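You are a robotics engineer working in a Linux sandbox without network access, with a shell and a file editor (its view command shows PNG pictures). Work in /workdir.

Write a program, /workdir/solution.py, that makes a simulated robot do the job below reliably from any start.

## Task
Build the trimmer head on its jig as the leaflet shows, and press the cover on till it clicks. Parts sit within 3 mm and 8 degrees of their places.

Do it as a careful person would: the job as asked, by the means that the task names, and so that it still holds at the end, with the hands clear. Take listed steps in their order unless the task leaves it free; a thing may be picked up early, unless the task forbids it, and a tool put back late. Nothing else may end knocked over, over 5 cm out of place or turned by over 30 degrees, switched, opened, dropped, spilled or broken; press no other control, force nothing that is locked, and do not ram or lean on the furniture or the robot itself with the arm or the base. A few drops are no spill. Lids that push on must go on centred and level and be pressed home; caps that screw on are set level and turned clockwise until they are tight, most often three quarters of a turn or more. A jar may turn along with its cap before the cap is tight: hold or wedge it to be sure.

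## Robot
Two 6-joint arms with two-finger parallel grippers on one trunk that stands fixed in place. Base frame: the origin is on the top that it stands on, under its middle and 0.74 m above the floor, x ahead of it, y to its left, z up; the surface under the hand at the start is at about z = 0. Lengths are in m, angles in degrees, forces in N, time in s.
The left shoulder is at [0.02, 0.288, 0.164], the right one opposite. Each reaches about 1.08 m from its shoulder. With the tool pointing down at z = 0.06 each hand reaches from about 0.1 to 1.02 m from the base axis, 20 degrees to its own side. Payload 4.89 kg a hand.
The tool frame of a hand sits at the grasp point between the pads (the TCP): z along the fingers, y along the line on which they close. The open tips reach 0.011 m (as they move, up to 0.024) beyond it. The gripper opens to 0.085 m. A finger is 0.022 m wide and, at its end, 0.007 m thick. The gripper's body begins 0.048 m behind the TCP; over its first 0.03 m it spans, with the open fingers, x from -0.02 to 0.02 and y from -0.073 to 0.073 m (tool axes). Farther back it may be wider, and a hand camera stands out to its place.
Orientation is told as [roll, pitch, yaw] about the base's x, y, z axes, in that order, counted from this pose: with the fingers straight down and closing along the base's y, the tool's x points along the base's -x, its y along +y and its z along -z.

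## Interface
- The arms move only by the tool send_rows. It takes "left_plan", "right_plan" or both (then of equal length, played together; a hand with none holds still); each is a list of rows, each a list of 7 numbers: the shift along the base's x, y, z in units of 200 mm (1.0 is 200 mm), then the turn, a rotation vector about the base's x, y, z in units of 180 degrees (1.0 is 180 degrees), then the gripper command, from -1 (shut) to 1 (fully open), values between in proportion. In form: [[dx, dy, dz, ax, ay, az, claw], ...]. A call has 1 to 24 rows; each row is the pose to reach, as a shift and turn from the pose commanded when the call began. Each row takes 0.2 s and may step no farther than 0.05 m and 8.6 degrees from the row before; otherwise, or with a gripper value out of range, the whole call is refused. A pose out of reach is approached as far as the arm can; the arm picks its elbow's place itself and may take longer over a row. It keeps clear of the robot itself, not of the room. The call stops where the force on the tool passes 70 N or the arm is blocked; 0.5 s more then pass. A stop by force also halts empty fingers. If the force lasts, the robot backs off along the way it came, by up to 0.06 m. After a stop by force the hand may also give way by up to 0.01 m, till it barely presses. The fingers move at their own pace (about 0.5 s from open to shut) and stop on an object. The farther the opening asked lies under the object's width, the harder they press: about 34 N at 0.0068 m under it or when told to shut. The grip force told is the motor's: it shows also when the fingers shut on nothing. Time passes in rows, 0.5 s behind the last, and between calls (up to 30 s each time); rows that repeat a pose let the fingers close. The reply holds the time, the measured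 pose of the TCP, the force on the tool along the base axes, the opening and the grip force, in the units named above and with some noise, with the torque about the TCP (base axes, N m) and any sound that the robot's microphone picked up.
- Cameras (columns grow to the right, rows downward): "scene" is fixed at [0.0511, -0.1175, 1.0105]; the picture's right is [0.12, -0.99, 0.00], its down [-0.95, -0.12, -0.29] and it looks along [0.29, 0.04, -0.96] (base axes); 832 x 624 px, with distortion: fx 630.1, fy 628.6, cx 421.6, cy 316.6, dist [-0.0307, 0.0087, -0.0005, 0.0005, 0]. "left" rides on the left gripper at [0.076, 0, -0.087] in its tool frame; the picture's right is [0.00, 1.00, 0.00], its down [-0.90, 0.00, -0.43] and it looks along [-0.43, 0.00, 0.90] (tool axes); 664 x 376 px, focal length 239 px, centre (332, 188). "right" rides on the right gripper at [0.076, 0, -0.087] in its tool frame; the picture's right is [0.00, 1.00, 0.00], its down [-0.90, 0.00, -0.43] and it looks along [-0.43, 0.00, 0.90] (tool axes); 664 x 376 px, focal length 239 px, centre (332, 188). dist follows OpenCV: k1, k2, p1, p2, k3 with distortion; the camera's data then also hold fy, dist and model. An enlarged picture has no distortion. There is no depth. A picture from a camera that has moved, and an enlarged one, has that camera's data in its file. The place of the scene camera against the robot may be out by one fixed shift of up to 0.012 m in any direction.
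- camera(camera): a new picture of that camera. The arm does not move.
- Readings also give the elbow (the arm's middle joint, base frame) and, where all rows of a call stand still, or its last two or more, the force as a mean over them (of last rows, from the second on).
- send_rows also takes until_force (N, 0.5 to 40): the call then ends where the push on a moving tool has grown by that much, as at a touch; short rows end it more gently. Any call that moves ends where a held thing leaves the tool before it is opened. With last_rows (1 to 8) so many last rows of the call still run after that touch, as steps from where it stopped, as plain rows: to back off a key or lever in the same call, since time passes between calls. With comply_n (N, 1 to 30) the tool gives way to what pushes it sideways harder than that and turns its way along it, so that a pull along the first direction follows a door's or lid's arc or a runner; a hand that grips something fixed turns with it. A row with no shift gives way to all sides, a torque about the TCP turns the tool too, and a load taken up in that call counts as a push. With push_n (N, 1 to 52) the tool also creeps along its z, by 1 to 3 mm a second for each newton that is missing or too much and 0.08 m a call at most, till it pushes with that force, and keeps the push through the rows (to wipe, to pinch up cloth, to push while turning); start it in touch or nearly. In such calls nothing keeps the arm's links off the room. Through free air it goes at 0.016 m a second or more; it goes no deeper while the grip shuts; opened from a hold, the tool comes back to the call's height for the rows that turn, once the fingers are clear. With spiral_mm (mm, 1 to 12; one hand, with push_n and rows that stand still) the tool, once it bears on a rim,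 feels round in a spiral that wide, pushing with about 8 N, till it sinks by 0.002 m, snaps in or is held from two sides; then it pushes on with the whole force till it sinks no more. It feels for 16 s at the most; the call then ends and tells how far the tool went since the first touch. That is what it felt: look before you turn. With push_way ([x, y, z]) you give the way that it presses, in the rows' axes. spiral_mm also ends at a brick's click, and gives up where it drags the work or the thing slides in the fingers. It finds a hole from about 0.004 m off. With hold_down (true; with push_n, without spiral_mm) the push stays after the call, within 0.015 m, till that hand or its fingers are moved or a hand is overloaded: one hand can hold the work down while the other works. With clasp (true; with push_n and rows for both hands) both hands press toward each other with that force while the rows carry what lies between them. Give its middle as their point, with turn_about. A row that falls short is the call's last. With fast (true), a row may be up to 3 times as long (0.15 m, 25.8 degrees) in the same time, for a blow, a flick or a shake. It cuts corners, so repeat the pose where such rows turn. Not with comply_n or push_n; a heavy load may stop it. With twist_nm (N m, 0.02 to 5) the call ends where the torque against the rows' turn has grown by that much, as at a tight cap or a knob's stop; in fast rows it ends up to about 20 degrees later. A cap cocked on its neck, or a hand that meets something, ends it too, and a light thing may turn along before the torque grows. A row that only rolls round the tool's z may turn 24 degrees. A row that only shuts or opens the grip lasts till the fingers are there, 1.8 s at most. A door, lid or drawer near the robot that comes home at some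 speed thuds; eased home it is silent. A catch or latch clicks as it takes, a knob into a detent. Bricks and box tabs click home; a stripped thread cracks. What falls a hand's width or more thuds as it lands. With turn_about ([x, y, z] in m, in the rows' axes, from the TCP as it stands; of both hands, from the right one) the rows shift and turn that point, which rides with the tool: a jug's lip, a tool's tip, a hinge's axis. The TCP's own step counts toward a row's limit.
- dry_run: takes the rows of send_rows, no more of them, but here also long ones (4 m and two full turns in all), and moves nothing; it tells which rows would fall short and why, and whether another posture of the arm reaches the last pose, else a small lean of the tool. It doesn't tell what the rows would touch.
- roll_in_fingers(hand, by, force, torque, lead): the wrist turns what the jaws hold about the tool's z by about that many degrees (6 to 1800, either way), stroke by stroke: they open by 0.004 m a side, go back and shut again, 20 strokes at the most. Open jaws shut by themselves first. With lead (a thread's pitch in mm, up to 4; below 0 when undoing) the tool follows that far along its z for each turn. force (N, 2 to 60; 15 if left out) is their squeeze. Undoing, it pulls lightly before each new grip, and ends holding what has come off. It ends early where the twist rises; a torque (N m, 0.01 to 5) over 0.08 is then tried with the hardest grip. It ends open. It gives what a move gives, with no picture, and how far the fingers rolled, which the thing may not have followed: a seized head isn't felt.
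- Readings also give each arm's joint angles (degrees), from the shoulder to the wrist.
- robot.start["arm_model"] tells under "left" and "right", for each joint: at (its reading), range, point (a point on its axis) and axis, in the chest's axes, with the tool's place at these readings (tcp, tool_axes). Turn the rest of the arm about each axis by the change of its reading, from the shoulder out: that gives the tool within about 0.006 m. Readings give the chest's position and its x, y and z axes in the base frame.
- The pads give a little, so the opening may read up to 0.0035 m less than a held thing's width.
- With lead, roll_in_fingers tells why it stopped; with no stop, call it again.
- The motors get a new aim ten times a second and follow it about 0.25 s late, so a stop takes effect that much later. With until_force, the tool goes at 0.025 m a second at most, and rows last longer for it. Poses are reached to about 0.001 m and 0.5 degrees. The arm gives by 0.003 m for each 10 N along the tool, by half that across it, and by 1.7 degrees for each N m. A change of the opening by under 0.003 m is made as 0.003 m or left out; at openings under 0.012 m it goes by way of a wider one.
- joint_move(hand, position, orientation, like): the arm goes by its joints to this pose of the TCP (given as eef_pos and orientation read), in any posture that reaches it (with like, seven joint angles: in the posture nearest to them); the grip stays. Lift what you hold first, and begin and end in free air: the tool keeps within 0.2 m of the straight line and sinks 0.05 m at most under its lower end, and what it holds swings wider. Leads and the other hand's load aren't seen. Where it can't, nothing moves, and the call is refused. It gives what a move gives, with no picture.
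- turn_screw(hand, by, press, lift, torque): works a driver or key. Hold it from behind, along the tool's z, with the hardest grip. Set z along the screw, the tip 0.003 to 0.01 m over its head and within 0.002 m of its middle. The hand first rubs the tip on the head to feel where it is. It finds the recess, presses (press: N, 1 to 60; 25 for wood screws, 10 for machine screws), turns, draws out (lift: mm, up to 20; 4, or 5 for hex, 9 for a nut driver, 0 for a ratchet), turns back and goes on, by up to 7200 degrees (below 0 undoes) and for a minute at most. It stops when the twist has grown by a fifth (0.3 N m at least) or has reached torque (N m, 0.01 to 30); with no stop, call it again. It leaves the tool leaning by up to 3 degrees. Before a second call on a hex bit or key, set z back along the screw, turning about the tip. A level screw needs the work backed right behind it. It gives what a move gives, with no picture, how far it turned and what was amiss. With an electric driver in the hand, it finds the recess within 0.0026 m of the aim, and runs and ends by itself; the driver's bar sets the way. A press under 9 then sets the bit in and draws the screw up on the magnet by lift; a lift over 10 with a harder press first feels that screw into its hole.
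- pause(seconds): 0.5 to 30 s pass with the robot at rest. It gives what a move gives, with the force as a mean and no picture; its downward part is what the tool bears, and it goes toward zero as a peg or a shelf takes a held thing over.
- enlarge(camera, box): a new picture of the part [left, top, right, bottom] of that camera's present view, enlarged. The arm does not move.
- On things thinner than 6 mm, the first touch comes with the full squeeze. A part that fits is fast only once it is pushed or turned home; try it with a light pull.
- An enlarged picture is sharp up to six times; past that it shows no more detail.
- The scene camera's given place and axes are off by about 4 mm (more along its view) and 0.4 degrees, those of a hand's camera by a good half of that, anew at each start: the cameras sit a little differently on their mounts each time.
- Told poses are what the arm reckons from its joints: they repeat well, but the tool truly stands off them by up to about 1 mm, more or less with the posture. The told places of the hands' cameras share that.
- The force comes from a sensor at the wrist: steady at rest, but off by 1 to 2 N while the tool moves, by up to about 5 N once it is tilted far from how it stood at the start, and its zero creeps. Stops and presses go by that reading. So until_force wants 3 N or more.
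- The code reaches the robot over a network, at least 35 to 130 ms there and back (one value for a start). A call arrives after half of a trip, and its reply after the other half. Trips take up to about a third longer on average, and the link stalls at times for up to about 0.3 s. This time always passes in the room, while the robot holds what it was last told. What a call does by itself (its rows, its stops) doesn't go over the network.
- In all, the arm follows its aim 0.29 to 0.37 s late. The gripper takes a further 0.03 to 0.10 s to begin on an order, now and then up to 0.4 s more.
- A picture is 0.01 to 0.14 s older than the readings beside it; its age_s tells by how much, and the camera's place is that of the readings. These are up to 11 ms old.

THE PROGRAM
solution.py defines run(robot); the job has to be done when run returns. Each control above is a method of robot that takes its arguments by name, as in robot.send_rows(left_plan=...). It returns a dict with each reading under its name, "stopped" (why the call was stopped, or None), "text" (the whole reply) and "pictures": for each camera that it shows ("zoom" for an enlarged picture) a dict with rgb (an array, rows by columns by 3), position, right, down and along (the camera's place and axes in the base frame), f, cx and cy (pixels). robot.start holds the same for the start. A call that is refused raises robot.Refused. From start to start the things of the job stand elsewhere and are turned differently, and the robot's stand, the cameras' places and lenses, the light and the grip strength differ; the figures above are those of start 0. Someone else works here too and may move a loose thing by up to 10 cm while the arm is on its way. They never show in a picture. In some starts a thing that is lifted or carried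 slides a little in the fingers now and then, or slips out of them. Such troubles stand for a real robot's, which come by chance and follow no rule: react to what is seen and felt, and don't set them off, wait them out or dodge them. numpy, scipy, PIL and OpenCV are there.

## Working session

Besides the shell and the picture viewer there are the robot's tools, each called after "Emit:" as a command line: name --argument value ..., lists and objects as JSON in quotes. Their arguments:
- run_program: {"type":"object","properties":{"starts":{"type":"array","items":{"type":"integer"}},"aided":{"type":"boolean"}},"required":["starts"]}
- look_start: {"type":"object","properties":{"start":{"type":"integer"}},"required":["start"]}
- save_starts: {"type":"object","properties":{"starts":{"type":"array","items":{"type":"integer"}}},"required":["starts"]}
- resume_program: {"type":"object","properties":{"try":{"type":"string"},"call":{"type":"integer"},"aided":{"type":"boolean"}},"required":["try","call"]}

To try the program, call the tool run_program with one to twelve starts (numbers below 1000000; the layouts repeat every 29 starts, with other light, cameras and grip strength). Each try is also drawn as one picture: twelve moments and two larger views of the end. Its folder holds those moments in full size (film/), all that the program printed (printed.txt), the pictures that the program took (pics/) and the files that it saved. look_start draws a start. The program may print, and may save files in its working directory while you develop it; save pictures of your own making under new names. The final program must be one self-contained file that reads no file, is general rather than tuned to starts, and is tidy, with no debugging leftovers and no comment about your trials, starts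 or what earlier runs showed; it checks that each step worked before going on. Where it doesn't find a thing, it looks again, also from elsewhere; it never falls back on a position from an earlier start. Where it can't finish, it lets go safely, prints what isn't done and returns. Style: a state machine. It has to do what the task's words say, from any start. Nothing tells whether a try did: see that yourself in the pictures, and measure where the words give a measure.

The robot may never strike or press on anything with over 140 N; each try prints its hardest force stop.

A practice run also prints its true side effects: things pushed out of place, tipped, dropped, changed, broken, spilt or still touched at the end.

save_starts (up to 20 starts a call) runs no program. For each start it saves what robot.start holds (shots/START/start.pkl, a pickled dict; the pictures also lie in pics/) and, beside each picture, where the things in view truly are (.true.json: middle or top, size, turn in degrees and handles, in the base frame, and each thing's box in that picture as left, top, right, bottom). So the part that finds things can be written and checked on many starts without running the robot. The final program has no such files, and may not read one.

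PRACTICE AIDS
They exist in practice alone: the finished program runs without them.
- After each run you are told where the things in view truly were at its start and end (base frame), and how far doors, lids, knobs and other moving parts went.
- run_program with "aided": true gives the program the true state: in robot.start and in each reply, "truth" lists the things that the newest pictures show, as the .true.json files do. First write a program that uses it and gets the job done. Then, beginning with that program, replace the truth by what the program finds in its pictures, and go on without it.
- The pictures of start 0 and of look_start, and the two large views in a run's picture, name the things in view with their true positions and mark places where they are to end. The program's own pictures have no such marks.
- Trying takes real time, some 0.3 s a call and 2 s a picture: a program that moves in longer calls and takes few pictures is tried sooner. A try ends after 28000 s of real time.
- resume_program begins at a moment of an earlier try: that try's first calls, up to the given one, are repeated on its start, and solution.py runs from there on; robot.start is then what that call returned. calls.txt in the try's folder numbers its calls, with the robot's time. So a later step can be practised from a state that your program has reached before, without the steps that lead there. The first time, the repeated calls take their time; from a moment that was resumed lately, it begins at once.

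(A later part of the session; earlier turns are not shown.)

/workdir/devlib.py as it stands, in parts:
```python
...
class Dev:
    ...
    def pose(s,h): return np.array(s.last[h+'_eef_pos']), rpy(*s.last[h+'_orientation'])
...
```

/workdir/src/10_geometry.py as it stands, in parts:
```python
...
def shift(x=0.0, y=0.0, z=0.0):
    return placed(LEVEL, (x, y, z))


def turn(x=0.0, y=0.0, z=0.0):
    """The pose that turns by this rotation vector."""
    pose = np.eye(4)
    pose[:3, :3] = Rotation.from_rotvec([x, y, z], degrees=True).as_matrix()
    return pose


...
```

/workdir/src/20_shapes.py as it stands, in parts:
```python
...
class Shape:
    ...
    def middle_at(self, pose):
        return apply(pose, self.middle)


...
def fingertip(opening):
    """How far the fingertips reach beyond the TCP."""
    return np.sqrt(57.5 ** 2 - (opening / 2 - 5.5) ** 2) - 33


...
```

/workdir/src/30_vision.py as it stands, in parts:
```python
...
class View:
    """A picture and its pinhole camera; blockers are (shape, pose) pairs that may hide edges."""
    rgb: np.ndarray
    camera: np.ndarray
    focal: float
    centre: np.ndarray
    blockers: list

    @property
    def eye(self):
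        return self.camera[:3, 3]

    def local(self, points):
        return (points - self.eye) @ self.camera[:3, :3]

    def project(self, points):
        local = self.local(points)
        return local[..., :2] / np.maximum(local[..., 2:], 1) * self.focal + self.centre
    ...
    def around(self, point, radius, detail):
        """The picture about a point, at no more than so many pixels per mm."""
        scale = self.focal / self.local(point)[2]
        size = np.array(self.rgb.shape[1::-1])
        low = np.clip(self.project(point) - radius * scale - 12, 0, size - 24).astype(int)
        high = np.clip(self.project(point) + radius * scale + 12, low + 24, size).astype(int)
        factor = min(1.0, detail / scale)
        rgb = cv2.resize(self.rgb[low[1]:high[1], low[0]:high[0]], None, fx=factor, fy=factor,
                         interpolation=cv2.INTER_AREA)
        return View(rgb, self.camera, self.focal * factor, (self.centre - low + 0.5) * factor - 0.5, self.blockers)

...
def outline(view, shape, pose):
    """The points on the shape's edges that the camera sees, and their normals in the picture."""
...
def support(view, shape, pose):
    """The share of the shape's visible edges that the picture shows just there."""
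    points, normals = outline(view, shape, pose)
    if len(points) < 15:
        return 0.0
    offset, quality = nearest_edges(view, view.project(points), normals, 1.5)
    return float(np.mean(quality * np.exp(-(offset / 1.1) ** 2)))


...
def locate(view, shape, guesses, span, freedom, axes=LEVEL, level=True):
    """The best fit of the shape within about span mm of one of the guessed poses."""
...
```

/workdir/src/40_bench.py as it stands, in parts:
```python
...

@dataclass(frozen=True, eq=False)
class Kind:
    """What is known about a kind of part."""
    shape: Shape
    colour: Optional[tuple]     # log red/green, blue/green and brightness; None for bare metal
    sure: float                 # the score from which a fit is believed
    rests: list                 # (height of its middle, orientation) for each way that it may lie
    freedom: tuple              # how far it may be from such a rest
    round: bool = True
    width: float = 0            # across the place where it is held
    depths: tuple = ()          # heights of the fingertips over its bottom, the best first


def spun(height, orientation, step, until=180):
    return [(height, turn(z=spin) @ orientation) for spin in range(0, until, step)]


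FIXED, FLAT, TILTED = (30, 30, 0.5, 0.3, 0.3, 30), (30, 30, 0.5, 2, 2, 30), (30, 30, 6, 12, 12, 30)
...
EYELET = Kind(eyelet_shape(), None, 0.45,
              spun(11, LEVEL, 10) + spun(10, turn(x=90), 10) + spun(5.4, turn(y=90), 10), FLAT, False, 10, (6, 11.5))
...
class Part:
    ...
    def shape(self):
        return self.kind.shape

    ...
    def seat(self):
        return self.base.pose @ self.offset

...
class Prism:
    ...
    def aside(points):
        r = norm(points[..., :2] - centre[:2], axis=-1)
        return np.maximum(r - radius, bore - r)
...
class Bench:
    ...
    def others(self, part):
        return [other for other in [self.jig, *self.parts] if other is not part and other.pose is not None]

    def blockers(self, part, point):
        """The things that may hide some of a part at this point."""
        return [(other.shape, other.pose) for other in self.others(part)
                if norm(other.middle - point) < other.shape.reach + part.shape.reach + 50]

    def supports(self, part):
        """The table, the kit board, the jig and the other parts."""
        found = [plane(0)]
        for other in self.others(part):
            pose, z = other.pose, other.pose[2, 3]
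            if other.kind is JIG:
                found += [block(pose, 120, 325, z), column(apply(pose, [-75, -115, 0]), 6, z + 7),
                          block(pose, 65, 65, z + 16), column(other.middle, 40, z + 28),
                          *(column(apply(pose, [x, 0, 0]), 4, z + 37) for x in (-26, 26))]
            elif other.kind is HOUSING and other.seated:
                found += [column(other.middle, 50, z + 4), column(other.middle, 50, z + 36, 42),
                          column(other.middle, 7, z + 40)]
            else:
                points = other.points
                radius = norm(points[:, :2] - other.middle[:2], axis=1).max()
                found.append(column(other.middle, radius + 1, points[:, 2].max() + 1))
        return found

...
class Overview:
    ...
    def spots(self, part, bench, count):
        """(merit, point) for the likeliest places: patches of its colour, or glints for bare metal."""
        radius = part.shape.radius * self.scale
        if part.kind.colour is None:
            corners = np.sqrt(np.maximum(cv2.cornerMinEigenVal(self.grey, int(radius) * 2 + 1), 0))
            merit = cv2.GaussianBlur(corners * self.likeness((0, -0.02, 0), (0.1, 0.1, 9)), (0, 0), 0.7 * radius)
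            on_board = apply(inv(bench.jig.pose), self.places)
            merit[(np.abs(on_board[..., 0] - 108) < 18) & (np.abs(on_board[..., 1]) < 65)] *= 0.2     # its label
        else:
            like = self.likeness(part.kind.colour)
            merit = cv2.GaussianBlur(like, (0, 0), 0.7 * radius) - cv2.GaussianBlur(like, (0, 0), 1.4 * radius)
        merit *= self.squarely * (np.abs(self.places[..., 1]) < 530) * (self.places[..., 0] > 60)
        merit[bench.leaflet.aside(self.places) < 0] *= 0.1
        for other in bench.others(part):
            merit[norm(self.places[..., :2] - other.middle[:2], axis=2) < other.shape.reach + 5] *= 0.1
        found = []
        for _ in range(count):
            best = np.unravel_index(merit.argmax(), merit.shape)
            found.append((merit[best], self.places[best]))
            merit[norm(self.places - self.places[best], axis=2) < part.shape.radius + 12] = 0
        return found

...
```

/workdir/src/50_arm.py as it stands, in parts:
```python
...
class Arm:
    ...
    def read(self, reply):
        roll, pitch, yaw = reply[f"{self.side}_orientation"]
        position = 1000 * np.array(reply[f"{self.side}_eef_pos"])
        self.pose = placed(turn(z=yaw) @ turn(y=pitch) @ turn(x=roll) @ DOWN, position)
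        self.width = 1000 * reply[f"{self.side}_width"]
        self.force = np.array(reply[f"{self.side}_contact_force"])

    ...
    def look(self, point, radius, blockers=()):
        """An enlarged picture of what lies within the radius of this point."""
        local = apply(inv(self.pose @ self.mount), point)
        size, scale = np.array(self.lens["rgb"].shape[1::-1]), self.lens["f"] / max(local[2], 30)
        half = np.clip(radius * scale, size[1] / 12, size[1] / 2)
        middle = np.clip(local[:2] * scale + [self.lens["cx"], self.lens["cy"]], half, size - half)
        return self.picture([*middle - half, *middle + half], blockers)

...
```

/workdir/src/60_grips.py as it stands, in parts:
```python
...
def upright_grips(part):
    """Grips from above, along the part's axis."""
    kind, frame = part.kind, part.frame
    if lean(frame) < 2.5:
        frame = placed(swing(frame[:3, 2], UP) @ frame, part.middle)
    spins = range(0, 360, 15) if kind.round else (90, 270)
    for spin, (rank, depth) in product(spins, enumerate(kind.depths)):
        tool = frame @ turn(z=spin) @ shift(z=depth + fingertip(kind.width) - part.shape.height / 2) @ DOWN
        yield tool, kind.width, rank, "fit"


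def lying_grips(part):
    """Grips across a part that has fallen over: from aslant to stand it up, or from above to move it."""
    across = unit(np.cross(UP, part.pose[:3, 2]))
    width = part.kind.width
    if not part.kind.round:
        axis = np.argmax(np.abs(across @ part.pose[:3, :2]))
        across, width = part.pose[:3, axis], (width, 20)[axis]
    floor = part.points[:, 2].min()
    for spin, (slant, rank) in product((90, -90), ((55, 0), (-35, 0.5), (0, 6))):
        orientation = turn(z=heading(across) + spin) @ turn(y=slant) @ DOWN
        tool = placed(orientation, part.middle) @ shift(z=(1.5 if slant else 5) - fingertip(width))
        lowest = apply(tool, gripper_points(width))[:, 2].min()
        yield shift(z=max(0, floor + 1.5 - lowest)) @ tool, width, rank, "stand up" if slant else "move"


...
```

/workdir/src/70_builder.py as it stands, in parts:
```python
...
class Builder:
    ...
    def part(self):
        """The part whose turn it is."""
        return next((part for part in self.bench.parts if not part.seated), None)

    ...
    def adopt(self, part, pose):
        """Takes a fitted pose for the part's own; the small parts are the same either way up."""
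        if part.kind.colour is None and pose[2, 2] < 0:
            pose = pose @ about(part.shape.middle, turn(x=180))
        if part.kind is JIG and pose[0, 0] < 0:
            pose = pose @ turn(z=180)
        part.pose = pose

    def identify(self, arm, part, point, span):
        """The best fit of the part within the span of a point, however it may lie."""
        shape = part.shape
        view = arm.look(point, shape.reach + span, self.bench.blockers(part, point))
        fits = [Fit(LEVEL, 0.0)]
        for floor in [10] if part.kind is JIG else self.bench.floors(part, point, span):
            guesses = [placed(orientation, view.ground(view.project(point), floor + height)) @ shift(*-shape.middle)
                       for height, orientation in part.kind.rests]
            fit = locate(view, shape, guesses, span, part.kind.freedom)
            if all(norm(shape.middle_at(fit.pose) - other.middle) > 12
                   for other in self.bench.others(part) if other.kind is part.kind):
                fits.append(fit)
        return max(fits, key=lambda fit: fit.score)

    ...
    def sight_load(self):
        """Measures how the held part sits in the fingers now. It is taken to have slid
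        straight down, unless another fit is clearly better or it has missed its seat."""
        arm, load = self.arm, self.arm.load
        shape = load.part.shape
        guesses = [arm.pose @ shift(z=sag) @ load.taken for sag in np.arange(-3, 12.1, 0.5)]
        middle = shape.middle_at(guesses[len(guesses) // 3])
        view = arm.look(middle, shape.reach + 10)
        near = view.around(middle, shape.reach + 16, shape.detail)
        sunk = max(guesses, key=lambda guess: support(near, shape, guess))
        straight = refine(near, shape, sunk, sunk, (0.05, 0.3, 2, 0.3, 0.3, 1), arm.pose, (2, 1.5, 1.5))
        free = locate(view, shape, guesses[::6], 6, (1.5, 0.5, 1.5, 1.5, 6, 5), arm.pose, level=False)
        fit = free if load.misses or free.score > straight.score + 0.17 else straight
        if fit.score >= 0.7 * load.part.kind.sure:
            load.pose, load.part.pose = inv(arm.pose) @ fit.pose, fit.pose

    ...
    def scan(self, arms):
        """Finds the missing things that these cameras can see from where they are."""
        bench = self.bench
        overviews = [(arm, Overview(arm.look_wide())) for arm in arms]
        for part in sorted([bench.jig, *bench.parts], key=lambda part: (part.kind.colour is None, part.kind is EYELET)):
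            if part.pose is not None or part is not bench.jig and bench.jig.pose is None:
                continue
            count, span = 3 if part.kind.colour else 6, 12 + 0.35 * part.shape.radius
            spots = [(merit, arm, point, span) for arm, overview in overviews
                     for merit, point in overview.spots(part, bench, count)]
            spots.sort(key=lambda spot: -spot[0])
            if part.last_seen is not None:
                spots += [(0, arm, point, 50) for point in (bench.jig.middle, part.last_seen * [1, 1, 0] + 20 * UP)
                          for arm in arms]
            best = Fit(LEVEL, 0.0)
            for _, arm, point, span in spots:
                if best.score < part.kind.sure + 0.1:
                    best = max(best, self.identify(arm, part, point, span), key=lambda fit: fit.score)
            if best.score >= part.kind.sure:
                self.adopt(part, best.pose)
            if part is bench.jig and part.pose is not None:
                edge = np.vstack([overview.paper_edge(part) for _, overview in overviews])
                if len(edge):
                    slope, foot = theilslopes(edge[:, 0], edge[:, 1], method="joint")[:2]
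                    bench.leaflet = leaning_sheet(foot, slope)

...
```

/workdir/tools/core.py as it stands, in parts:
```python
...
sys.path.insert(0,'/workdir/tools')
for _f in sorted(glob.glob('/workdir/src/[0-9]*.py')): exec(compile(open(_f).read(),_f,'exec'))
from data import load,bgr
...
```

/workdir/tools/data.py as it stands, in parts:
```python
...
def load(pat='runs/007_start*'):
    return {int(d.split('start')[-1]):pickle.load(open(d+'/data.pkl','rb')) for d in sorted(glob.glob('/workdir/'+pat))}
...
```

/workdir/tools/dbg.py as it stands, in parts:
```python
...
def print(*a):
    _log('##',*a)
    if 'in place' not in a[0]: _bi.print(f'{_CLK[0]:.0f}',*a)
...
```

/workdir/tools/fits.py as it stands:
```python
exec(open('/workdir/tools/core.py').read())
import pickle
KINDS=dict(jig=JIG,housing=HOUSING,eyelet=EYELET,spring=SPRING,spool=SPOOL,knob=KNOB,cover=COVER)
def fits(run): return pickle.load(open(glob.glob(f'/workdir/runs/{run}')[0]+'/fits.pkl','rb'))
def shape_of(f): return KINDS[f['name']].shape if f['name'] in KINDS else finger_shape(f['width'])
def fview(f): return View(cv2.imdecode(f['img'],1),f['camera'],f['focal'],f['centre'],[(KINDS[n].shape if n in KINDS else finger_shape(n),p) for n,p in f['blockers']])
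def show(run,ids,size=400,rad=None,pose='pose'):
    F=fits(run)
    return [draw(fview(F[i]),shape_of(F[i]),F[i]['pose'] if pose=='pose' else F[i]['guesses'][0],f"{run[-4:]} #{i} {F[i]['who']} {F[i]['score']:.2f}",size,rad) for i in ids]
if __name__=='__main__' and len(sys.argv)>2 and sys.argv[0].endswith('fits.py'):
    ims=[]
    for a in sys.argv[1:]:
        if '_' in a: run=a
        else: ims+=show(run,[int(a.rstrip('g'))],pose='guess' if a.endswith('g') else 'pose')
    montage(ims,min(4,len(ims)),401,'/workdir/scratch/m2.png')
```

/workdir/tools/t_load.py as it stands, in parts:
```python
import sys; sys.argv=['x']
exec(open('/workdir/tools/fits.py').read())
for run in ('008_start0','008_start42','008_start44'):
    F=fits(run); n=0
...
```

```bash
cd /workdir && cat > tools/edit.py <<'EOF'
def sub(path, old, new):
    s=open(path).read(); assert s.count(old)==1,(path,old,s.count(old)); open(path,'w').write(s.replace(old,new))
G,S,V,B,A,R,M=('/workdir/src/'+n for n in('10_geometry.py','20_shapes.py','30_vision.py','40_bench.py','50_arm.py','60_grips.py','70_builder.py'))
EOF
python - <<'EOF'
exec(open('/workdir/tools/edit.py').read())
sub(V,'''    blockers: list

''','''    blockers: list
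    in_sight: float = 0     # this share of a thing's edges has to be unhidden for a full score

''')
sub(V,'''        return View(rgb, self.camera, self.focal * factor, (self.centre - low + 0.5) * factor - 0.5, self.blockers)''',
'''        return replace(self, rgb=rgb, focal=self.focal * factor, centre=(self.centre - low + 0.5) * factor - 0.5)''')
sub(V,'''    return float(np.mean(quality * np.exp(-(offset / 1.1) ** 2)))''',
'''    wanted = view.in_sight and view.in_sight * len(outline(replace(view, blockers=[]), shape, pose)[0])
    return float(np.sum(quality * np.exp(-(offset / 1.1) ** 2)) / max(len(points), wanted))''')
sub(B,'''        merit[bench.leaflet.aside(self.places) < 0] *= 0.1''','''        merit[bench.leaflet.aside(self.places) < 15] *= 0.1''')
sub(M,'''        view = arm.look(point, shape.reach + span, self.bench.blockers(part, point))
''','''        view = replace(arm.look(point, shape.reach + span, self.bench.blockers(part, point)), in_sight=0.75)
''')
sub(M,'''            if all(norm(shape.middle_at(fit.pose) - other.middle) > 12
                   for other in self.bench.others(part) if other.kind is part.kind):
                fits.append(fit)
''','''            if self.bench.has_room(part, shape.middle_at(fit.pose)):
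                fits.append(fit)
''')
sub(B,'''    def supports(self, part):''','''    def has_room(self, part, point):
        """Whether the part could have its middle at this point, which is not its twin's nor in the leaflet."""
        twins = [other for other in self.others(part) if other.kind is part.kind]
        return self.leaflet.aside(point) > 3 and all(norm((point - twin.middle)[:2]) > 9.5 for twin in twins)

    def supports(self, part):''')
sub(M,'''        """Measures how the held part sits in the fingers now. It is taken to have slid
        straight down, unless another fit is clearly better or it has missed its seat."""''','''        """Measures how the held part sits in the fingers now. The distance of a small part is hard
        to tell, so till it has missed its seat it is taken to have slid straight down, if at all."""''')
sub(M,'''        fit = free if load.misses or free.score > straight.score + 0.17 else straight
''','''        doubt = 0.17 if load.part.kind.small and not load.misses else 0
        fit = free if free.score > straight.score + doubt else straight
''')
sub(B,'''    depths: tuple = ()          # heights of the fingertips over its bottom, the best first
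''','''    depths: tuple = ()          # heights of the fingertips over its bottom, the best first

    @property
    def small(self):
        """The small parts are of bare metal and the same either way up."""
        return self.colour is None
''')
sub(B,'if part.kind.colour is None:','if part.kind.small:')
sub(M,'if part.kind.colour is None and pose[2, 2] < 0:','if part.kind.small and pose[2, 2] < 0:')
sub(M,'''"""Takes a fitted pose for the part's own; the small parts are the same either way up."""''','''"""Takes a fitted pose for the part's own, in the usual one of its like turns."""''')
sub(M,'(part.kind.colour is None, part.kind is EYELET)','(part.kind.small, part.kind is EYELET)')
sub(M,'count, span = 3 if part.kind.colour else 6,','count, span = 6 if part.kind.small else 3,')
sub(R,'''        yield tool, kind.width, rank, "fit"
''','''        yield tool, kind.width, rank, "fit"
        if kind is EYELET:
            yield tool @ turn(z=90) @ shift(z=fingertip(kind.width) - fingertip(EYELET_SPAN)), EYELET_SPAN, rank + 6, "move"
''')
sub(R,'''(width, 20)[axis]''','''(width, EYELET_SPAN)[axis]''')
sub(R,'''@dataclass
class Grip:''','''EYELET_SPAN = 20        # across its narrow sides


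@dataclass
class Grip:''')
EOF
./build.sh dev; cat > scratch/v.py <<'EOF'
import sys; sys.argv=['x']
exec(open('/workdir/tools/fits.py').read())
for run,ids in (('009_start67',(10,11,13,15,22,48,49,50)),('009_start84',(13,)),('008_start0',(13,14,44))):
    F=fits(run)
    for i in ids:
        f=F[i]; r=locate(replace(fview(f),in_sight=.75),shape_of(f),list(f['guesses']),f['span'],f['freedom']); print(run,i,f['name'],round(f['score'],2),'->',round(r.score,2),shape_of(f).middle_at(r.pose))
EOF
python scratch/v.py
```

```text
1331 solution.py
009_start67 10 eyelet 0.47 -> 0.47 [ 541.74 -160.05    5.41]
009_start67 11 eyelet 0.54 -> 0.54 [467.91 222.2   21.44]
009_start67 13 eyelet 0.53 -> 0.33 [382.85 197.46  20.4 ]
009_start67 15 eyelet 0.74 -> 0.3 [433.55 217.97  20.34]
009_start67 22 eyelet 0.51 -> 0.51 [435.3  235.7   21.47]
009_start67 48 eyelet 0.71 -> 0.49 [469.84 228.13   9.83]
009_start67 49 eyelet 0.54 -> 0.54 [467.97 222.05  21.64]
009_start67 50 eyelet 0.44 -> 0.44 [461.31 202.89  44.64]
009_start84 13 eyelet 0.59 -> 0.33 [451.02 221.12  20.  ]
008_start0 13 eyelet 0.47 -> 0.32 [489.16 209.     5.4 ]
008_start0 14 eyelet 0.47 -> 0.35 [485.25 197.98  19.9 ]
008_start0 44 spring 0.52 -> 0.47 [375.86  -0.76  51.92]
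```

Emit:
run_program --starts '[87,92,93,94,95,97,98,99,103,104,107,108]'

```text
start 87: the program ran to its end; ended at 237 s after 183 calls; force stops 0; side effects: none; picture: runs/010_start87/film.png
truly, at the start (base frame, m): head housing middle [0.445, 0.158, 0.03], turned -134.0 degrees; line eyelet middle [0.325, 0.238, 0.021], turned -4.0 degrees; line eyelet middle [0.219, 0.075, 0.011], turned -155.0 degrees; feed spring middle [0.24, -0.066, 0.01], turned 6.0 degrees; wound spool middle [0.481, -0.147, 0.028], turned 62.0 degrees; bump knob middle [0.318, -0.285, 0.025], turned -78.0 degrees; head cover middle [0.437, -0.318, 0.023], turned 165.0 degrees; head leaflet middle [0.645, 0.0, 0.133], turned -90.0 degrees; head jig middle [0.375, 0.0, 0.029], turned -90.0 degrees; head kit board middle [0.375, 0.0, 0.009], turned -90.0 degrees
truly, at the end (base frame, m): head housing middle [0.375, 0.0, 0.058], turned -90.0 degrees; line eyelet middle [0.376, -0.044, 0.063], turned -90.0 degrees; line eyelet middle [0.376, 0.043, 0.063], turned -90.0 degrees; wound spool middle [0.376, 0.0, 0.067], turned 62.0 degrees; bump knob middle [0.376, 0.0, 0.088], turned -78.0 degrees; head cover middle [0.375, 0.0, 0.078], turned 166.0 degrees; towel middle [0.338, 0.554, 0.022], its own corners [[0.307, 0.636, 0.003], [0.23, 0.559, 0.008], [0.449, 0.498, 0.003], [0.395, 0.624, 0.021]], 25% lying open
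237 the head is built and its cover has clicked

start 92: the program ran to its end; ended at 283 s after 245 calls; force stops 0; side effects: none; picture: runs/010_start92/film.png
truly, at the start (base frame, m): head housing middle [0.457, 0.248, 0.03], turned -6.0 degrees; line eyelet middle [0.22, 0.104, 0.011], turned -61.0 degrees; line eyelet middle [0.317, 0.215, 0.021], turned 19.0 degrees; feed spring middle [0.281, -0.034, 0.02], turned -56.0 degrees; wound spool middle [0.475, -0.109, 0.028], turned 152.0 degrees; bump knob middle [0.332, -0.236, 0.025], turned -47.0 degrees; head cover middle [0.494, -0.286, 0.019], turned -34.0 degrees; head leaflet middle [0.644, 0.086, 0.133], turned -90.0 degrees; head jig middle [0.375, 0.05, 0.029], turned -90.0 degrees; head kit board middle [0.375, 0.05, 0.009], turned -90.0 degrees
truly, at the end (base frame, m): head housing middle [0.375, 0.05, 0.058], turned -90.0 degrees; line eyelet middle [0.375, 0.006, 0.063], turned -90.0 degrees; wound spool middle [0.375, 0.051, 0.067], turned 152.0 degrees; bump knob middle [0.376, 0.05, 0.088], turned -53.0 degrees; head cover middle [0.375, 0.05, 0.078], turned -34.0 degrees; towel middle [0.338, 0.604, 0.022], its own corners [[0.307, 0.686, 0.003], [0.23, 0.609, 0.008], [0.449, 0.548, 0.003], [0.395, 0.674, 0.021]], 25% lying open
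83 insert: the second eyelet slipped out of the fingers
206 grasp: the knob has been moved
209 inspect: the knob is not where it was
284 the head is built and its cover has clicked

start 93: the program ran to its end; ended at 236 s after 182 calls; force stops 0; side effects: none; picture: runs/010_start93/film.png
truly, at the start (base frame, m): head housing middle [0.429, 0.096, 0.03], turned 15.0 degrees; line eyelet middle [0.41, 0.191, 0.021], turned 88.0 degrees; line eyelet middle [0.362, 0.23, 0.021], turned 41.0 degrees; feed spring middle [0.244, -0.024, 0.01], turned 136.0 degrees; wound spool middle [0.439, -0.202, 0.028], turned 89.0 degrees; bump knob middle [0.387, -0.306, 0.025], turned 51.0 degrees; head cover middle [0.498, -0.385, 0.019], turned 83.0 degrees; head leaflet middle [0.622, 0.064, 0.133], turned -90.0 degrees; head jig middle [0.375, -0.05, 0.029], turned -90.0 degrees; head kit board middle [0.375, -0.05, 0.009], turned -90.0 degrees
truly, at the end (base frame, m): head housing middle [0.375, -0.05, 0.058], turned 90.0 degrees; line eyelet middle [0.375, -0.007, 0.063], turned 90.0 degrees; line eyelet middle [0.375, -0.094, 0.063], turned 90.0 degrees; wound spool middle [0.375, -0.05, 0.067], turned 90.0 degrees; bump knob middle [0.375, -0.049, 0.088], turned 52.0 degrees; head cover middle [0.375, -0.05, 0.078], turned 83.0 degrees; towel middle [0.338, 0.504, 0.022], its own corners [[0.307, 0.586, 0.003], [0.23, 0.509, 0.008], [0.449, 0.448, 0.003], [0.395, 0.574, 0.021]], 25% lying open
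236 the head is built and its cover has clicked

start 94: the program ran to its end; ended at 335 s after 259 calls; force stops 0; side effects: none; picture: runs/010_start94/film.png
truly, at the start (base frame, m): head housing middle [0.44, 0.265, 0.03], turned -81.0 degrees; line eyelet middle [0.36, 0.307, 0.021], turned -134.0 degrees; line eyelet middle [0.304, 0.246, 0.021], turned -127.0 degrees; feed spring middle [0.224, -0.076, 0.01], turned 24.0 degrees; wound spool middle [0.425, -0.09, 0.028], turned -90.0 degrees; bump knob middle [0.315, -0.165, 0.025], turned -90.0 degrees; head cover middle [0.436, -0.246, 0.023], turned -100.0 degrees; head leaflet middle [0.629, 0.106, 0.133], turned -85.0 degrees; head jig middle [0.375, 0.05, 0.029], turned -90.0 degrees; head kit board middle [0.375, 0.05, 0.009], turned -90.0 degrees; towel middle [0.338, 0.604, 0.022], its own corners [[0.307, 0.686, 0.003], [0.23, 0.609, 0.008], [0.449, 0.548, 0.003], [0.395, 0.674, 0.021]], 25% lying open
truly, at the end (base frame, m): head housing middle [0.374, 0.05, 0.058], turned -90.0 degrees; line eyelet middle [0.375, 0.006, 0.063], turned -90.0 degrees; bump knob middle [0.375, 0.05, 0.088], turned -87.0 degrees; head cover middle [0.374, 0.05, 0.078], turned -102.0 degrees; towel middle [0.338, 0.604, 0.022], its own corners [[0.307, 0.686, 0.003], [0.23, 0.609, 0.008], [0.449, 0.548, 0.003], [0.395, 0.674, 0.021]], 25% lying open
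21 inspect: the housing is not where it was
170 insert: the spool slipped out of the fingers
196 insert: the spool slipped out of the fingers
223 insert: the spool slipped out of the fingers
335 the head is built and its cover has clicked

start 95: the program ran to its end; ended at 231 s after 182 calls; force stops 0; side effects: none; picture: runs/010_start95/film.png
truly, at the start (base frame, m): head housing middle [0.476, 0.241, 0.03], turned -21.0 degrees; line eyelet middle [0.24, 0.145, 0.011], turned -96.0 degrees; line eyelet middle [0.345, 0.195, 0.021], turned 25.0 degrees; feed spring middle [0.286, -0.107, 0.02], turned -177.0 degrees; wound spool middle [0.425, -0.09, 0.028], turned -90.0 degrees; bump knob middle [0.315, -0.165, 0.025], turned -90.0 degrees; head cover middle [0.46, -0.247, 0.022], turned 37.0 degrees; head leaflet middle [0.65, 0.025, 0.133], turned -90.0 degrees; head jig middle [0.375, 0.05, 0.029], turned -90.0 degrees; head kit board middle [0.375, 0.05, 0.009], turned -90.0 degrees
truly, at the end (base frame, m): head housing middle [0.375, 0.05, 0.058], turned -90.0 degrees; line eyelet middle [0.376, 0.006, 0.063], turned 90.0 degrees; wound spool middle [0.376, 0.05, 0.067], turned -91.0 degrees; bump knob middle [0.375, 0.05, 0.088], turned -91.0 degrees; head cover middle [0.375, 0.05, 0.078], turned 51.0 degrees; towel middle [0.338, 0.604, 0.022], its own corners [[0.307, 0.686, 0.003], [0.23, 0.609, 0.008], [0.449, 0.548, 0.003], [0.395, 0.674, 0.021]], 25% lying open
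231 the head is built and its cover has clicked

start 97: the program ran to its end; ended at 229 s after 187 calls; force stops 0; side effects: none; picture: runs/010_start97/film.png
truly, at the start (base frame, m): head housing middle [0.41, 0.155, 0.03], turned -90.0 degrees; line eyelet middle [0.246, 0.089, 0.011], turned -27.0 degrees; line eyelet middle [0.448, 0.243, 0.021], turned -115.0 degrees; feed spring middle [0.269, -0.002, 0.02], turned -12.0 degrees; wound spool middle [0.446, -0.134, 0.028], turned 28.0 degrees; bump knob middle [0.321, -0.273, 0.025], turned 58.0 degrees; head cover middle [0.509, -0.279, 0.02], turned -177.0 degrees; head leaflet middle [0.636, 0.014, 0.133], turned -87.0 degrees; head jig middle [0.375, 0.0, 0.029], turned -90.0 degrees; head kit board middle [0.375, 0.0, 0.009], turned -90.0 degrees; towel middle [0.338, 0.554, 0.022], its own corners [[0.307, 0.636, 0.003], [0.23, 0.559, 0.008], [0.449, 0.498, 0.003], [0.395, 0.624, 0.021]], 25% lying open
truly, at the end (base frame, m): head housing middle [0.375, 0.0, 0.058], turned -90.0 degrees; line eyelet middle [0.375, -0.044, 0.063], turned -90.0 degrees; wound spool middle [0.374, 0.0, 0.067], turned 29.0 degrees; bump knob middle [0.374, 0.0, 0.088], turned 58.0 degrees; head cover middle [0.375, 0.0, 0.078], turned -177.0 degrees; towel middle [0.338, 0.554, 0.022], its own corners [[0.307, 0.636, 0.003], [0.23, 0.559, 0.008], [0.449, 0.498, 0.003], [0.395, 0.624, 0.021]], 25% lying open
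229 the head is built and its cover has clicked

start 98: the program ran to its end; ended at 149 s after 571 calls; force stops 0; side effects: none; picture: runs/010_start98/film.png
truly, at the start (base frame, m): head housing middle [0.337, 0.243, 0.03], turned -108.0 degrees; line eyelet middle [0.277, 0.369, 0.021], turned 42.0 degrees; line eyelet middle [0.227, 0.189, 0.021], turned -80.0 degrees; feed spring middle [0.152, 0.087, 0.01], turned -109.0 degrees; wound spool middle [0.43, -0.059, 0.028], turned 155.0 degrees; bump knob middle [0.259, -0.015, 0.025], turned 135.0 degrees; head cover middle [0.402, -0.239, 0.02], turned -46.0 degrees; head leaflet middle [0.597, 0.088, 0.133], turned -89.0 degrees; head jig middle [0.325, 0.1, 0.029], turned -90.0 degrees; head kit board middle [0.325, 0.1, 0.009], turned -90.0 degrees
truly, at the end (base frame, m): head housing middle [0.325, 0.1, 0.058], turned -90.0 degrees; line eyelet middle [0.277, 0.369, 0.021], turned 42.0 degrees; line eyelet middle [0.227, 0.189, 0.021], turned -80.0 degrees; feed spring middle [0.152, 0.087, 0.01], turned -109.0 degrees; wound spool middle [0.43, -0.059, 0.028], turned 155.0 degrees; bump knob middle [0.259, -0.015, 0.025], turned 135.0 degrees; head cover middle [0.402, -0.239, 0.02], turned -46.0 degrees; towel middle [0.288, 0.654, 0.022], its own corners [[0.257, 0.736, 0.003], [0.18, 0.659, 0.008], [0.399, 0.598, 0.003], [0.345, 0.724, 0.021]], 25% lying open; head jig middle [0.325, 0.1, 0.029], turned -90.0 degrees; head kit board middle [0.325, 0.1, 0.009], turned -90.0 degrees
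50 insert: the housing stopped 6.2 mm from its seat
65 grasp: the first eyelet is out of reach
74 grasp: the first eyelet is out of reach
82 grasp: the first eyelet is out of reach
90 grasp: the first eyelet is out of reach
99 grasp: the first eyelet is out of reach
107 grasp: the first eyelet is out of reach
115 grasp: the first eyelet is out of reach
123 grasp: the first eyelet is out of reach
132 grasp: the first eyelet is out of reach
140 grasp: the first eyelet is out of reach
148 not done: first eyelet, second eyelet, spring, spool, knob, cover

start 99: the program ran to its end; ended at 222 s after 180 calls; force stops 0; side effects: none; picture: runs/010_start99/film.png
truly, at the start (base frame, m): head housing middle [0.455, 0.22, 0.03], turned 149.0 degrees; line eyelet middle [0.32, 0.212, 0.021], turned -15.0 degrees; line eyelet middle [0.326, 0.268, 0.021], turned -89.0 degrees; feed spring middle [0.268, -0.006, 0.02], turned 72.0 degrees; wound spool middle [0.425, -0.09, 0.028], turned -90.0 degrees; bump knob middle [0.337, -0.245, 0.025], turned 86.0 degrees; head cover middle [0.454, -0.232, 0.023], turned 61.0 degrees; head leaflet middle [0.645, 0.05, 0.133], turned -90.0 degrees; head jig middle [0.375, 0.05, 0.029], turned -90.0 degrees; head kit board middle [0.375, 0.05, 0.009], turned -90.0 degrees
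truly, at the end (base frame, m): head housing middle [0.376, 0.05, 0.058], turned 90.0 degrees; line eyelet middle [0.376, 0.007, 0.063], turned -90.0 degrees; line eyelet middle [0.376, 0.094, 0.063], turned -90.0 degrees; wound spool middle [0.376, 0.05, 0.067], turned -89.0 degrees; bump knob middle [0.376, 0.05, 0.088], turned 87.0 degrees; head cover middle [0.376, 0.05, 0.078], turned 62.0 degrees; towel middle [0.338, 0.604, 0.022], its own corners [[0.307, 0.686, 0.003], [0.23, 0.609, 0.008], [0.449, 0.548, 0.003], [0.395, 0.674, 0.021]], 25% lying open
222 the head is built and its cover has clicked

start 103: the program ran to its end; ended at 212 s after 179 calls; force stops 0; side effects: none; picture: runs/010_start103/film.png
truly, at the start (base frame, m): head housing middle [0.434, 0.184, 0.03], turned -80.0 degrees; line eyelet middle [0.277, 0.102, 0.021], turned -158.0 degrees; line eyelet middle [0.311, 0.16, 0.021], turned -105.0 degrees; feed spring middle [0.229, -0.026, 0.01], turned -93.0 degrees; wound spool middle [0.425, -0.14, 0.028], turned -90.0 degrees; bump knob middle [0.318, -0.155, 0.025], turned -138.0 degrees; head cover middle [0.319, -0.291, 0.023], turned -112.0 degrees; head leaflet middle [0.638, 0.045, 0.133], turned -90.0 degrees; head jig middle [0.375, 0.0, 0.029], turned -90.0 degrees; head kit board middle [0.375, 0.0, 0.009], turned -90.0 degrees
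truly, at the end (base frame, m): head housing middle [0.375, 0.0, 0.058], turned -90.0 degrees; line eyelet middle [0.375, -0.043, 0.063], turned -90.0 degrees; wound spool middle [0.374, 0.001, 0.067], turned -90.0 degrees; bump knob middle [0.375, 0.0, 0.088], turned -123.0 degrees; head cover middle [0.375, 0.0, 0.078], turned -112.0 degrees; towel middle [0.338, 0.554, 0.022], its own corners [[0.307, 0.636, 0.003], [0.23, 0.559, 0.008], [0.449, 0.498, 0.003], [0.395, 0.624, 0.021]], 25% lying open
212 the head is built and its cover has clicked

start 104: the program ran to its end; ended at 218 s after 188 calls; force stops 0; side effects: none; picture: runs/010_start104/film.png
truly, at the start (base frame, m): head housing middle [0.384, 0.231, 0.03], turned 169.0 degrees; line eyelet middle [0.276, 0.214, 0.021], turned 31.0 degrees; line eyelet middle [0.287, 0.325, 0.021], turned -1.0 degrees; feed spring middle [0.157, 0.036, 0.01], turned -94.0 degrees; wound spool middle [0.375, -0.09, 0.028], turned -90.0 degrees; bump knob middle [0.256, -0.125, 0.025], turned 176.0 degrees; head cover middle [0.369, -0.27, 0.023], turned -74.0 degrees; head leaflet middle [0.577, 0.017, 0.133], turned -85.0 degrees; head jig middle [0.325, 0.05, 0.029], turned -90.0 degrees; head kit board middle [0.325, 0.05, 0.009], turned -90.0 degrees
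truly, at the end (base frame, m): head housing middle [0.326, 0.05, 0.058], turned 90.0 degrees; line eyelet middle [0.326, 0.006, 0.063], turned 91.0 degrees; bump knob middle [0.326, 0.05, 0.088], turned 175.0 degrees; head cover middle [0.326, 0.05, 0.078], turned -74.0 degrees; towel middle [0.288, 0.604, 0.022], its own corners [[0.257, 0.686, 0.003], [0.18, 0.609, 0.008], [0.399, 0.548, 0.003], [0.345, 0.674, 0.021]], 25% lying open
92 insert: the second eyelet stopped 3.5 mm from its seat
218 the head is built and its cover has clicked

start 107: the program ran to its end; ended at 216 s after 180 calls; force stops 0; side effects: none; picture: runs/010_start107/film.png
truly, at the start (base frame, m): head housing middle [0.469, 0.249, 0.03], turned -173.0 degrees; line eyelet middle [0.305, 0.213, 0.021], turned -81.0 degrees; line eyelet middle [0.335, 0.174, 0.021], turned 149.0 degrees; feed spring middle [0.279, 0.077, 0.02], turned -173.0 degrees; wound spool middle [0.401, -0.087, 0.028], turned -90.0 degrees; bump knob middle [0.315, -0.165, 0.025], turned -90.0 degrees; head cover middle [0.457, -0.27, 0.021], turned 75.0 degrees; head leaflet middle [0.648, 0.093, 0.133], turned -88.0 degrees; head jig middle [0.375, 0.05, 0.029], turned -90.0 degrees; head kit board middle [0.375, 0.05, 0.009], turned -90.0 degrees
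truly, at the end (base frame, m): head housing middle [0.375, 0.05, 0.058], turned -90.0 degrees; line eyelet middle [0.376, 0.006, 0.063], turned -89.0 degrees; line eyelet middle [0.375, 0.094, 0.063], turned 90.0 degrees; wound spool middle [0.375, 0.05, 0.067], turned -89.0 degrees; bump knob middle [0.375, 0.05, 0.088], turned -89.0 degrees; head cover middle [0.375, 0.05, 0.078], turned 76.0 degrees; towel middle [0.338, 0.604, 0.022], its own corners [[0.307, 0.686, 0.003], [0.23, 0.609, 0.008], [0.449, 0.548, 0.003], [0.395, 0.674, 0.021]], 25% lying open
216 the head is built and its cover has clicked

start 108: the program ran to its end; ended at 281 s after 233 calls; force stops 0; side effects: none; picture: runs/010_start108/film.png
truly, at the start (base frame, m): head housing middle [0.466, 0.195, 0.03], turned -139.0 degrees; line eyelet middle [0.348, 0.241, 0.021], turned 123.0 degrees; line eyelet middle [0.333, 0.096, 0.021], turned -90.0 degrees; feed spring middle [0.258, -0.174, 0.02], turned 49.0 degrees; wound spool middle [0.449, -0.16, 0.028], turned 2.0 degrees; bump knob middle [0.331, -0.208, 0.025], turned -135.0 degrees; head cover middle [0.428, -0.35, 0.02], turned 113.0 degrees; head leaflet middle [0.645, 0.0, 0.133], turned -90.0 degrees; head jig middle [0.375, 0.0, 0.029], turned -90.0 degrees; head kit board middle [0.375, 0.0, 0.009], turned -90.0 degrees
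truly, at the end (base frame, m): head housing middle [0.375, 0.0, 0.058], turned -89.0 degrees; line eyelet middle [0.376, -0.044, 0.063], turned 91.0 degrees; line eyelet middle [0.375, 0.043, 0.063], turned -89.0 degrees; wound spool middle [0.375, 0.0, 0.067], turned 3.0 degrees; bump knob middle [0.375, 0.0, 0.088], turned -134.0 degrees; head cover middle [0.375, 0.0, 0.078], turned 116.0 degrees; towel middle [0.338, 0.554, 0.022], its own corners [[0.307, 0.636, 0.003], [0.23, 0.559, 0.008], [0.449, 0.498, 0.003], [0.395, 0.624, 0.021]], 25% lying open
119 insert: the spring stopped 27.0 mm from its seat
126 insert: the spring stopped 27.3 mm from its seat
227 grasp: the cover has been moved
231 inspect: the cover is not where it was
281 the head is built and its cover has clicked
```

```bash
cd /workdir && cat build.sh && wc -l src/*.py && grep -n "unreachable" runs/010_start98/log.txt | head -8 | cut -c1-700
```

```text
#!/bin/sh
# build.sh [dev]
cd /workdir && cat src/[0-9]*.py > solution.py && { [ "$1" = dev ] && cat tools/dbg.py >> solution.py; python -m py_compile solution.py; wc -l solution.py; }
   19 src/00_head.py
   86 src/10_geometry.py
  194 src/20_shapes.py
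  185 src/30_vision.py
  237 src/40_bench.py
  127 src/50_arm.py
   86 src/60_grips.py
  337 src/70_builder.py
 1271 total
83:  65.3    unreachable [277.2 369.1  40.6] rv[  0.   -0.  -48.3] left hand would fall short: row 3 (row 3: the arm would meet the robot's body; short by 0.015 m and 0.0 degrees; no clear posture reaches the last pose from here; it does with the tool turned by [-10.
84:  65.3    unreachable [277.2 369.1  40.6] rv[  0.   -0.  -48.3] left hand would fall short: row 3 (row 3: the arm would meet the robot's body; short by 0.015 m and 0.0 degrees; no clear posture reaches the last pose from here; it does with the tool turned by [-10.
85:  65.3    unreachable [277.2 369.1  46.1] rv[  0.   -0.  -48.3] left hand would fall short: row 3 (row 3: the arm would meet the robot's body; short by 0.009 m and 0.0 degrees; no clear posture reaches the last pose from here; it does with the tool turned by [-10.
86:  65.3    unreachable [277.2 369.1  40.6] rv[  0.   -0.  -48.3] left hand would fall short: row 3 (row 3: the arm would meet the robot's body; short by 0.015 m and 0.0 degrees; no clear posture reaches the last pose from here; it does with the tool turned by [-10.
87:  65.3    unreachable [277.2 369.1  46.1] rv[  0.   -0.  -48.3] left hand would fall short: row 3 (row 3: the arm would meet the robot's body; short by 0.009 m and 0.0 degrees; no clear posture reaches the last pose from here; it does with the tool turned by [-10.
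88:  65.3    unreachable [277.2 369.1  40.6] rv[ -0.   -0.  131.7] left hand would fall short: row 3 (row 3: the arm would meet the robot's body; short by 0.014 m and 0.0 degrees; no clear posture reaches the last pose from here; it does with the tool turned by [10.0
89:  65.3    unreachable [277.2 369.1  46.1] rv[  0.   -0.  -48.3] left hand would fall short: row 3 (row 3: the arm would meet the robot's body; short by 0.009 m and 0.0 degrees; no clear posture reaches the last pose from here; it does with the tool turned by [-10.
90:  65.3    unreachable [277.2 369.1  40.6] rv[ -0.   -0.  131.7] left hand would fall short: row 3 (row 3: the arm would meet the robot's body; short by 0.014 m and 0.0 degrees; no clear posture reaches the last pose from here; it does with the tool turned by [10.0
```

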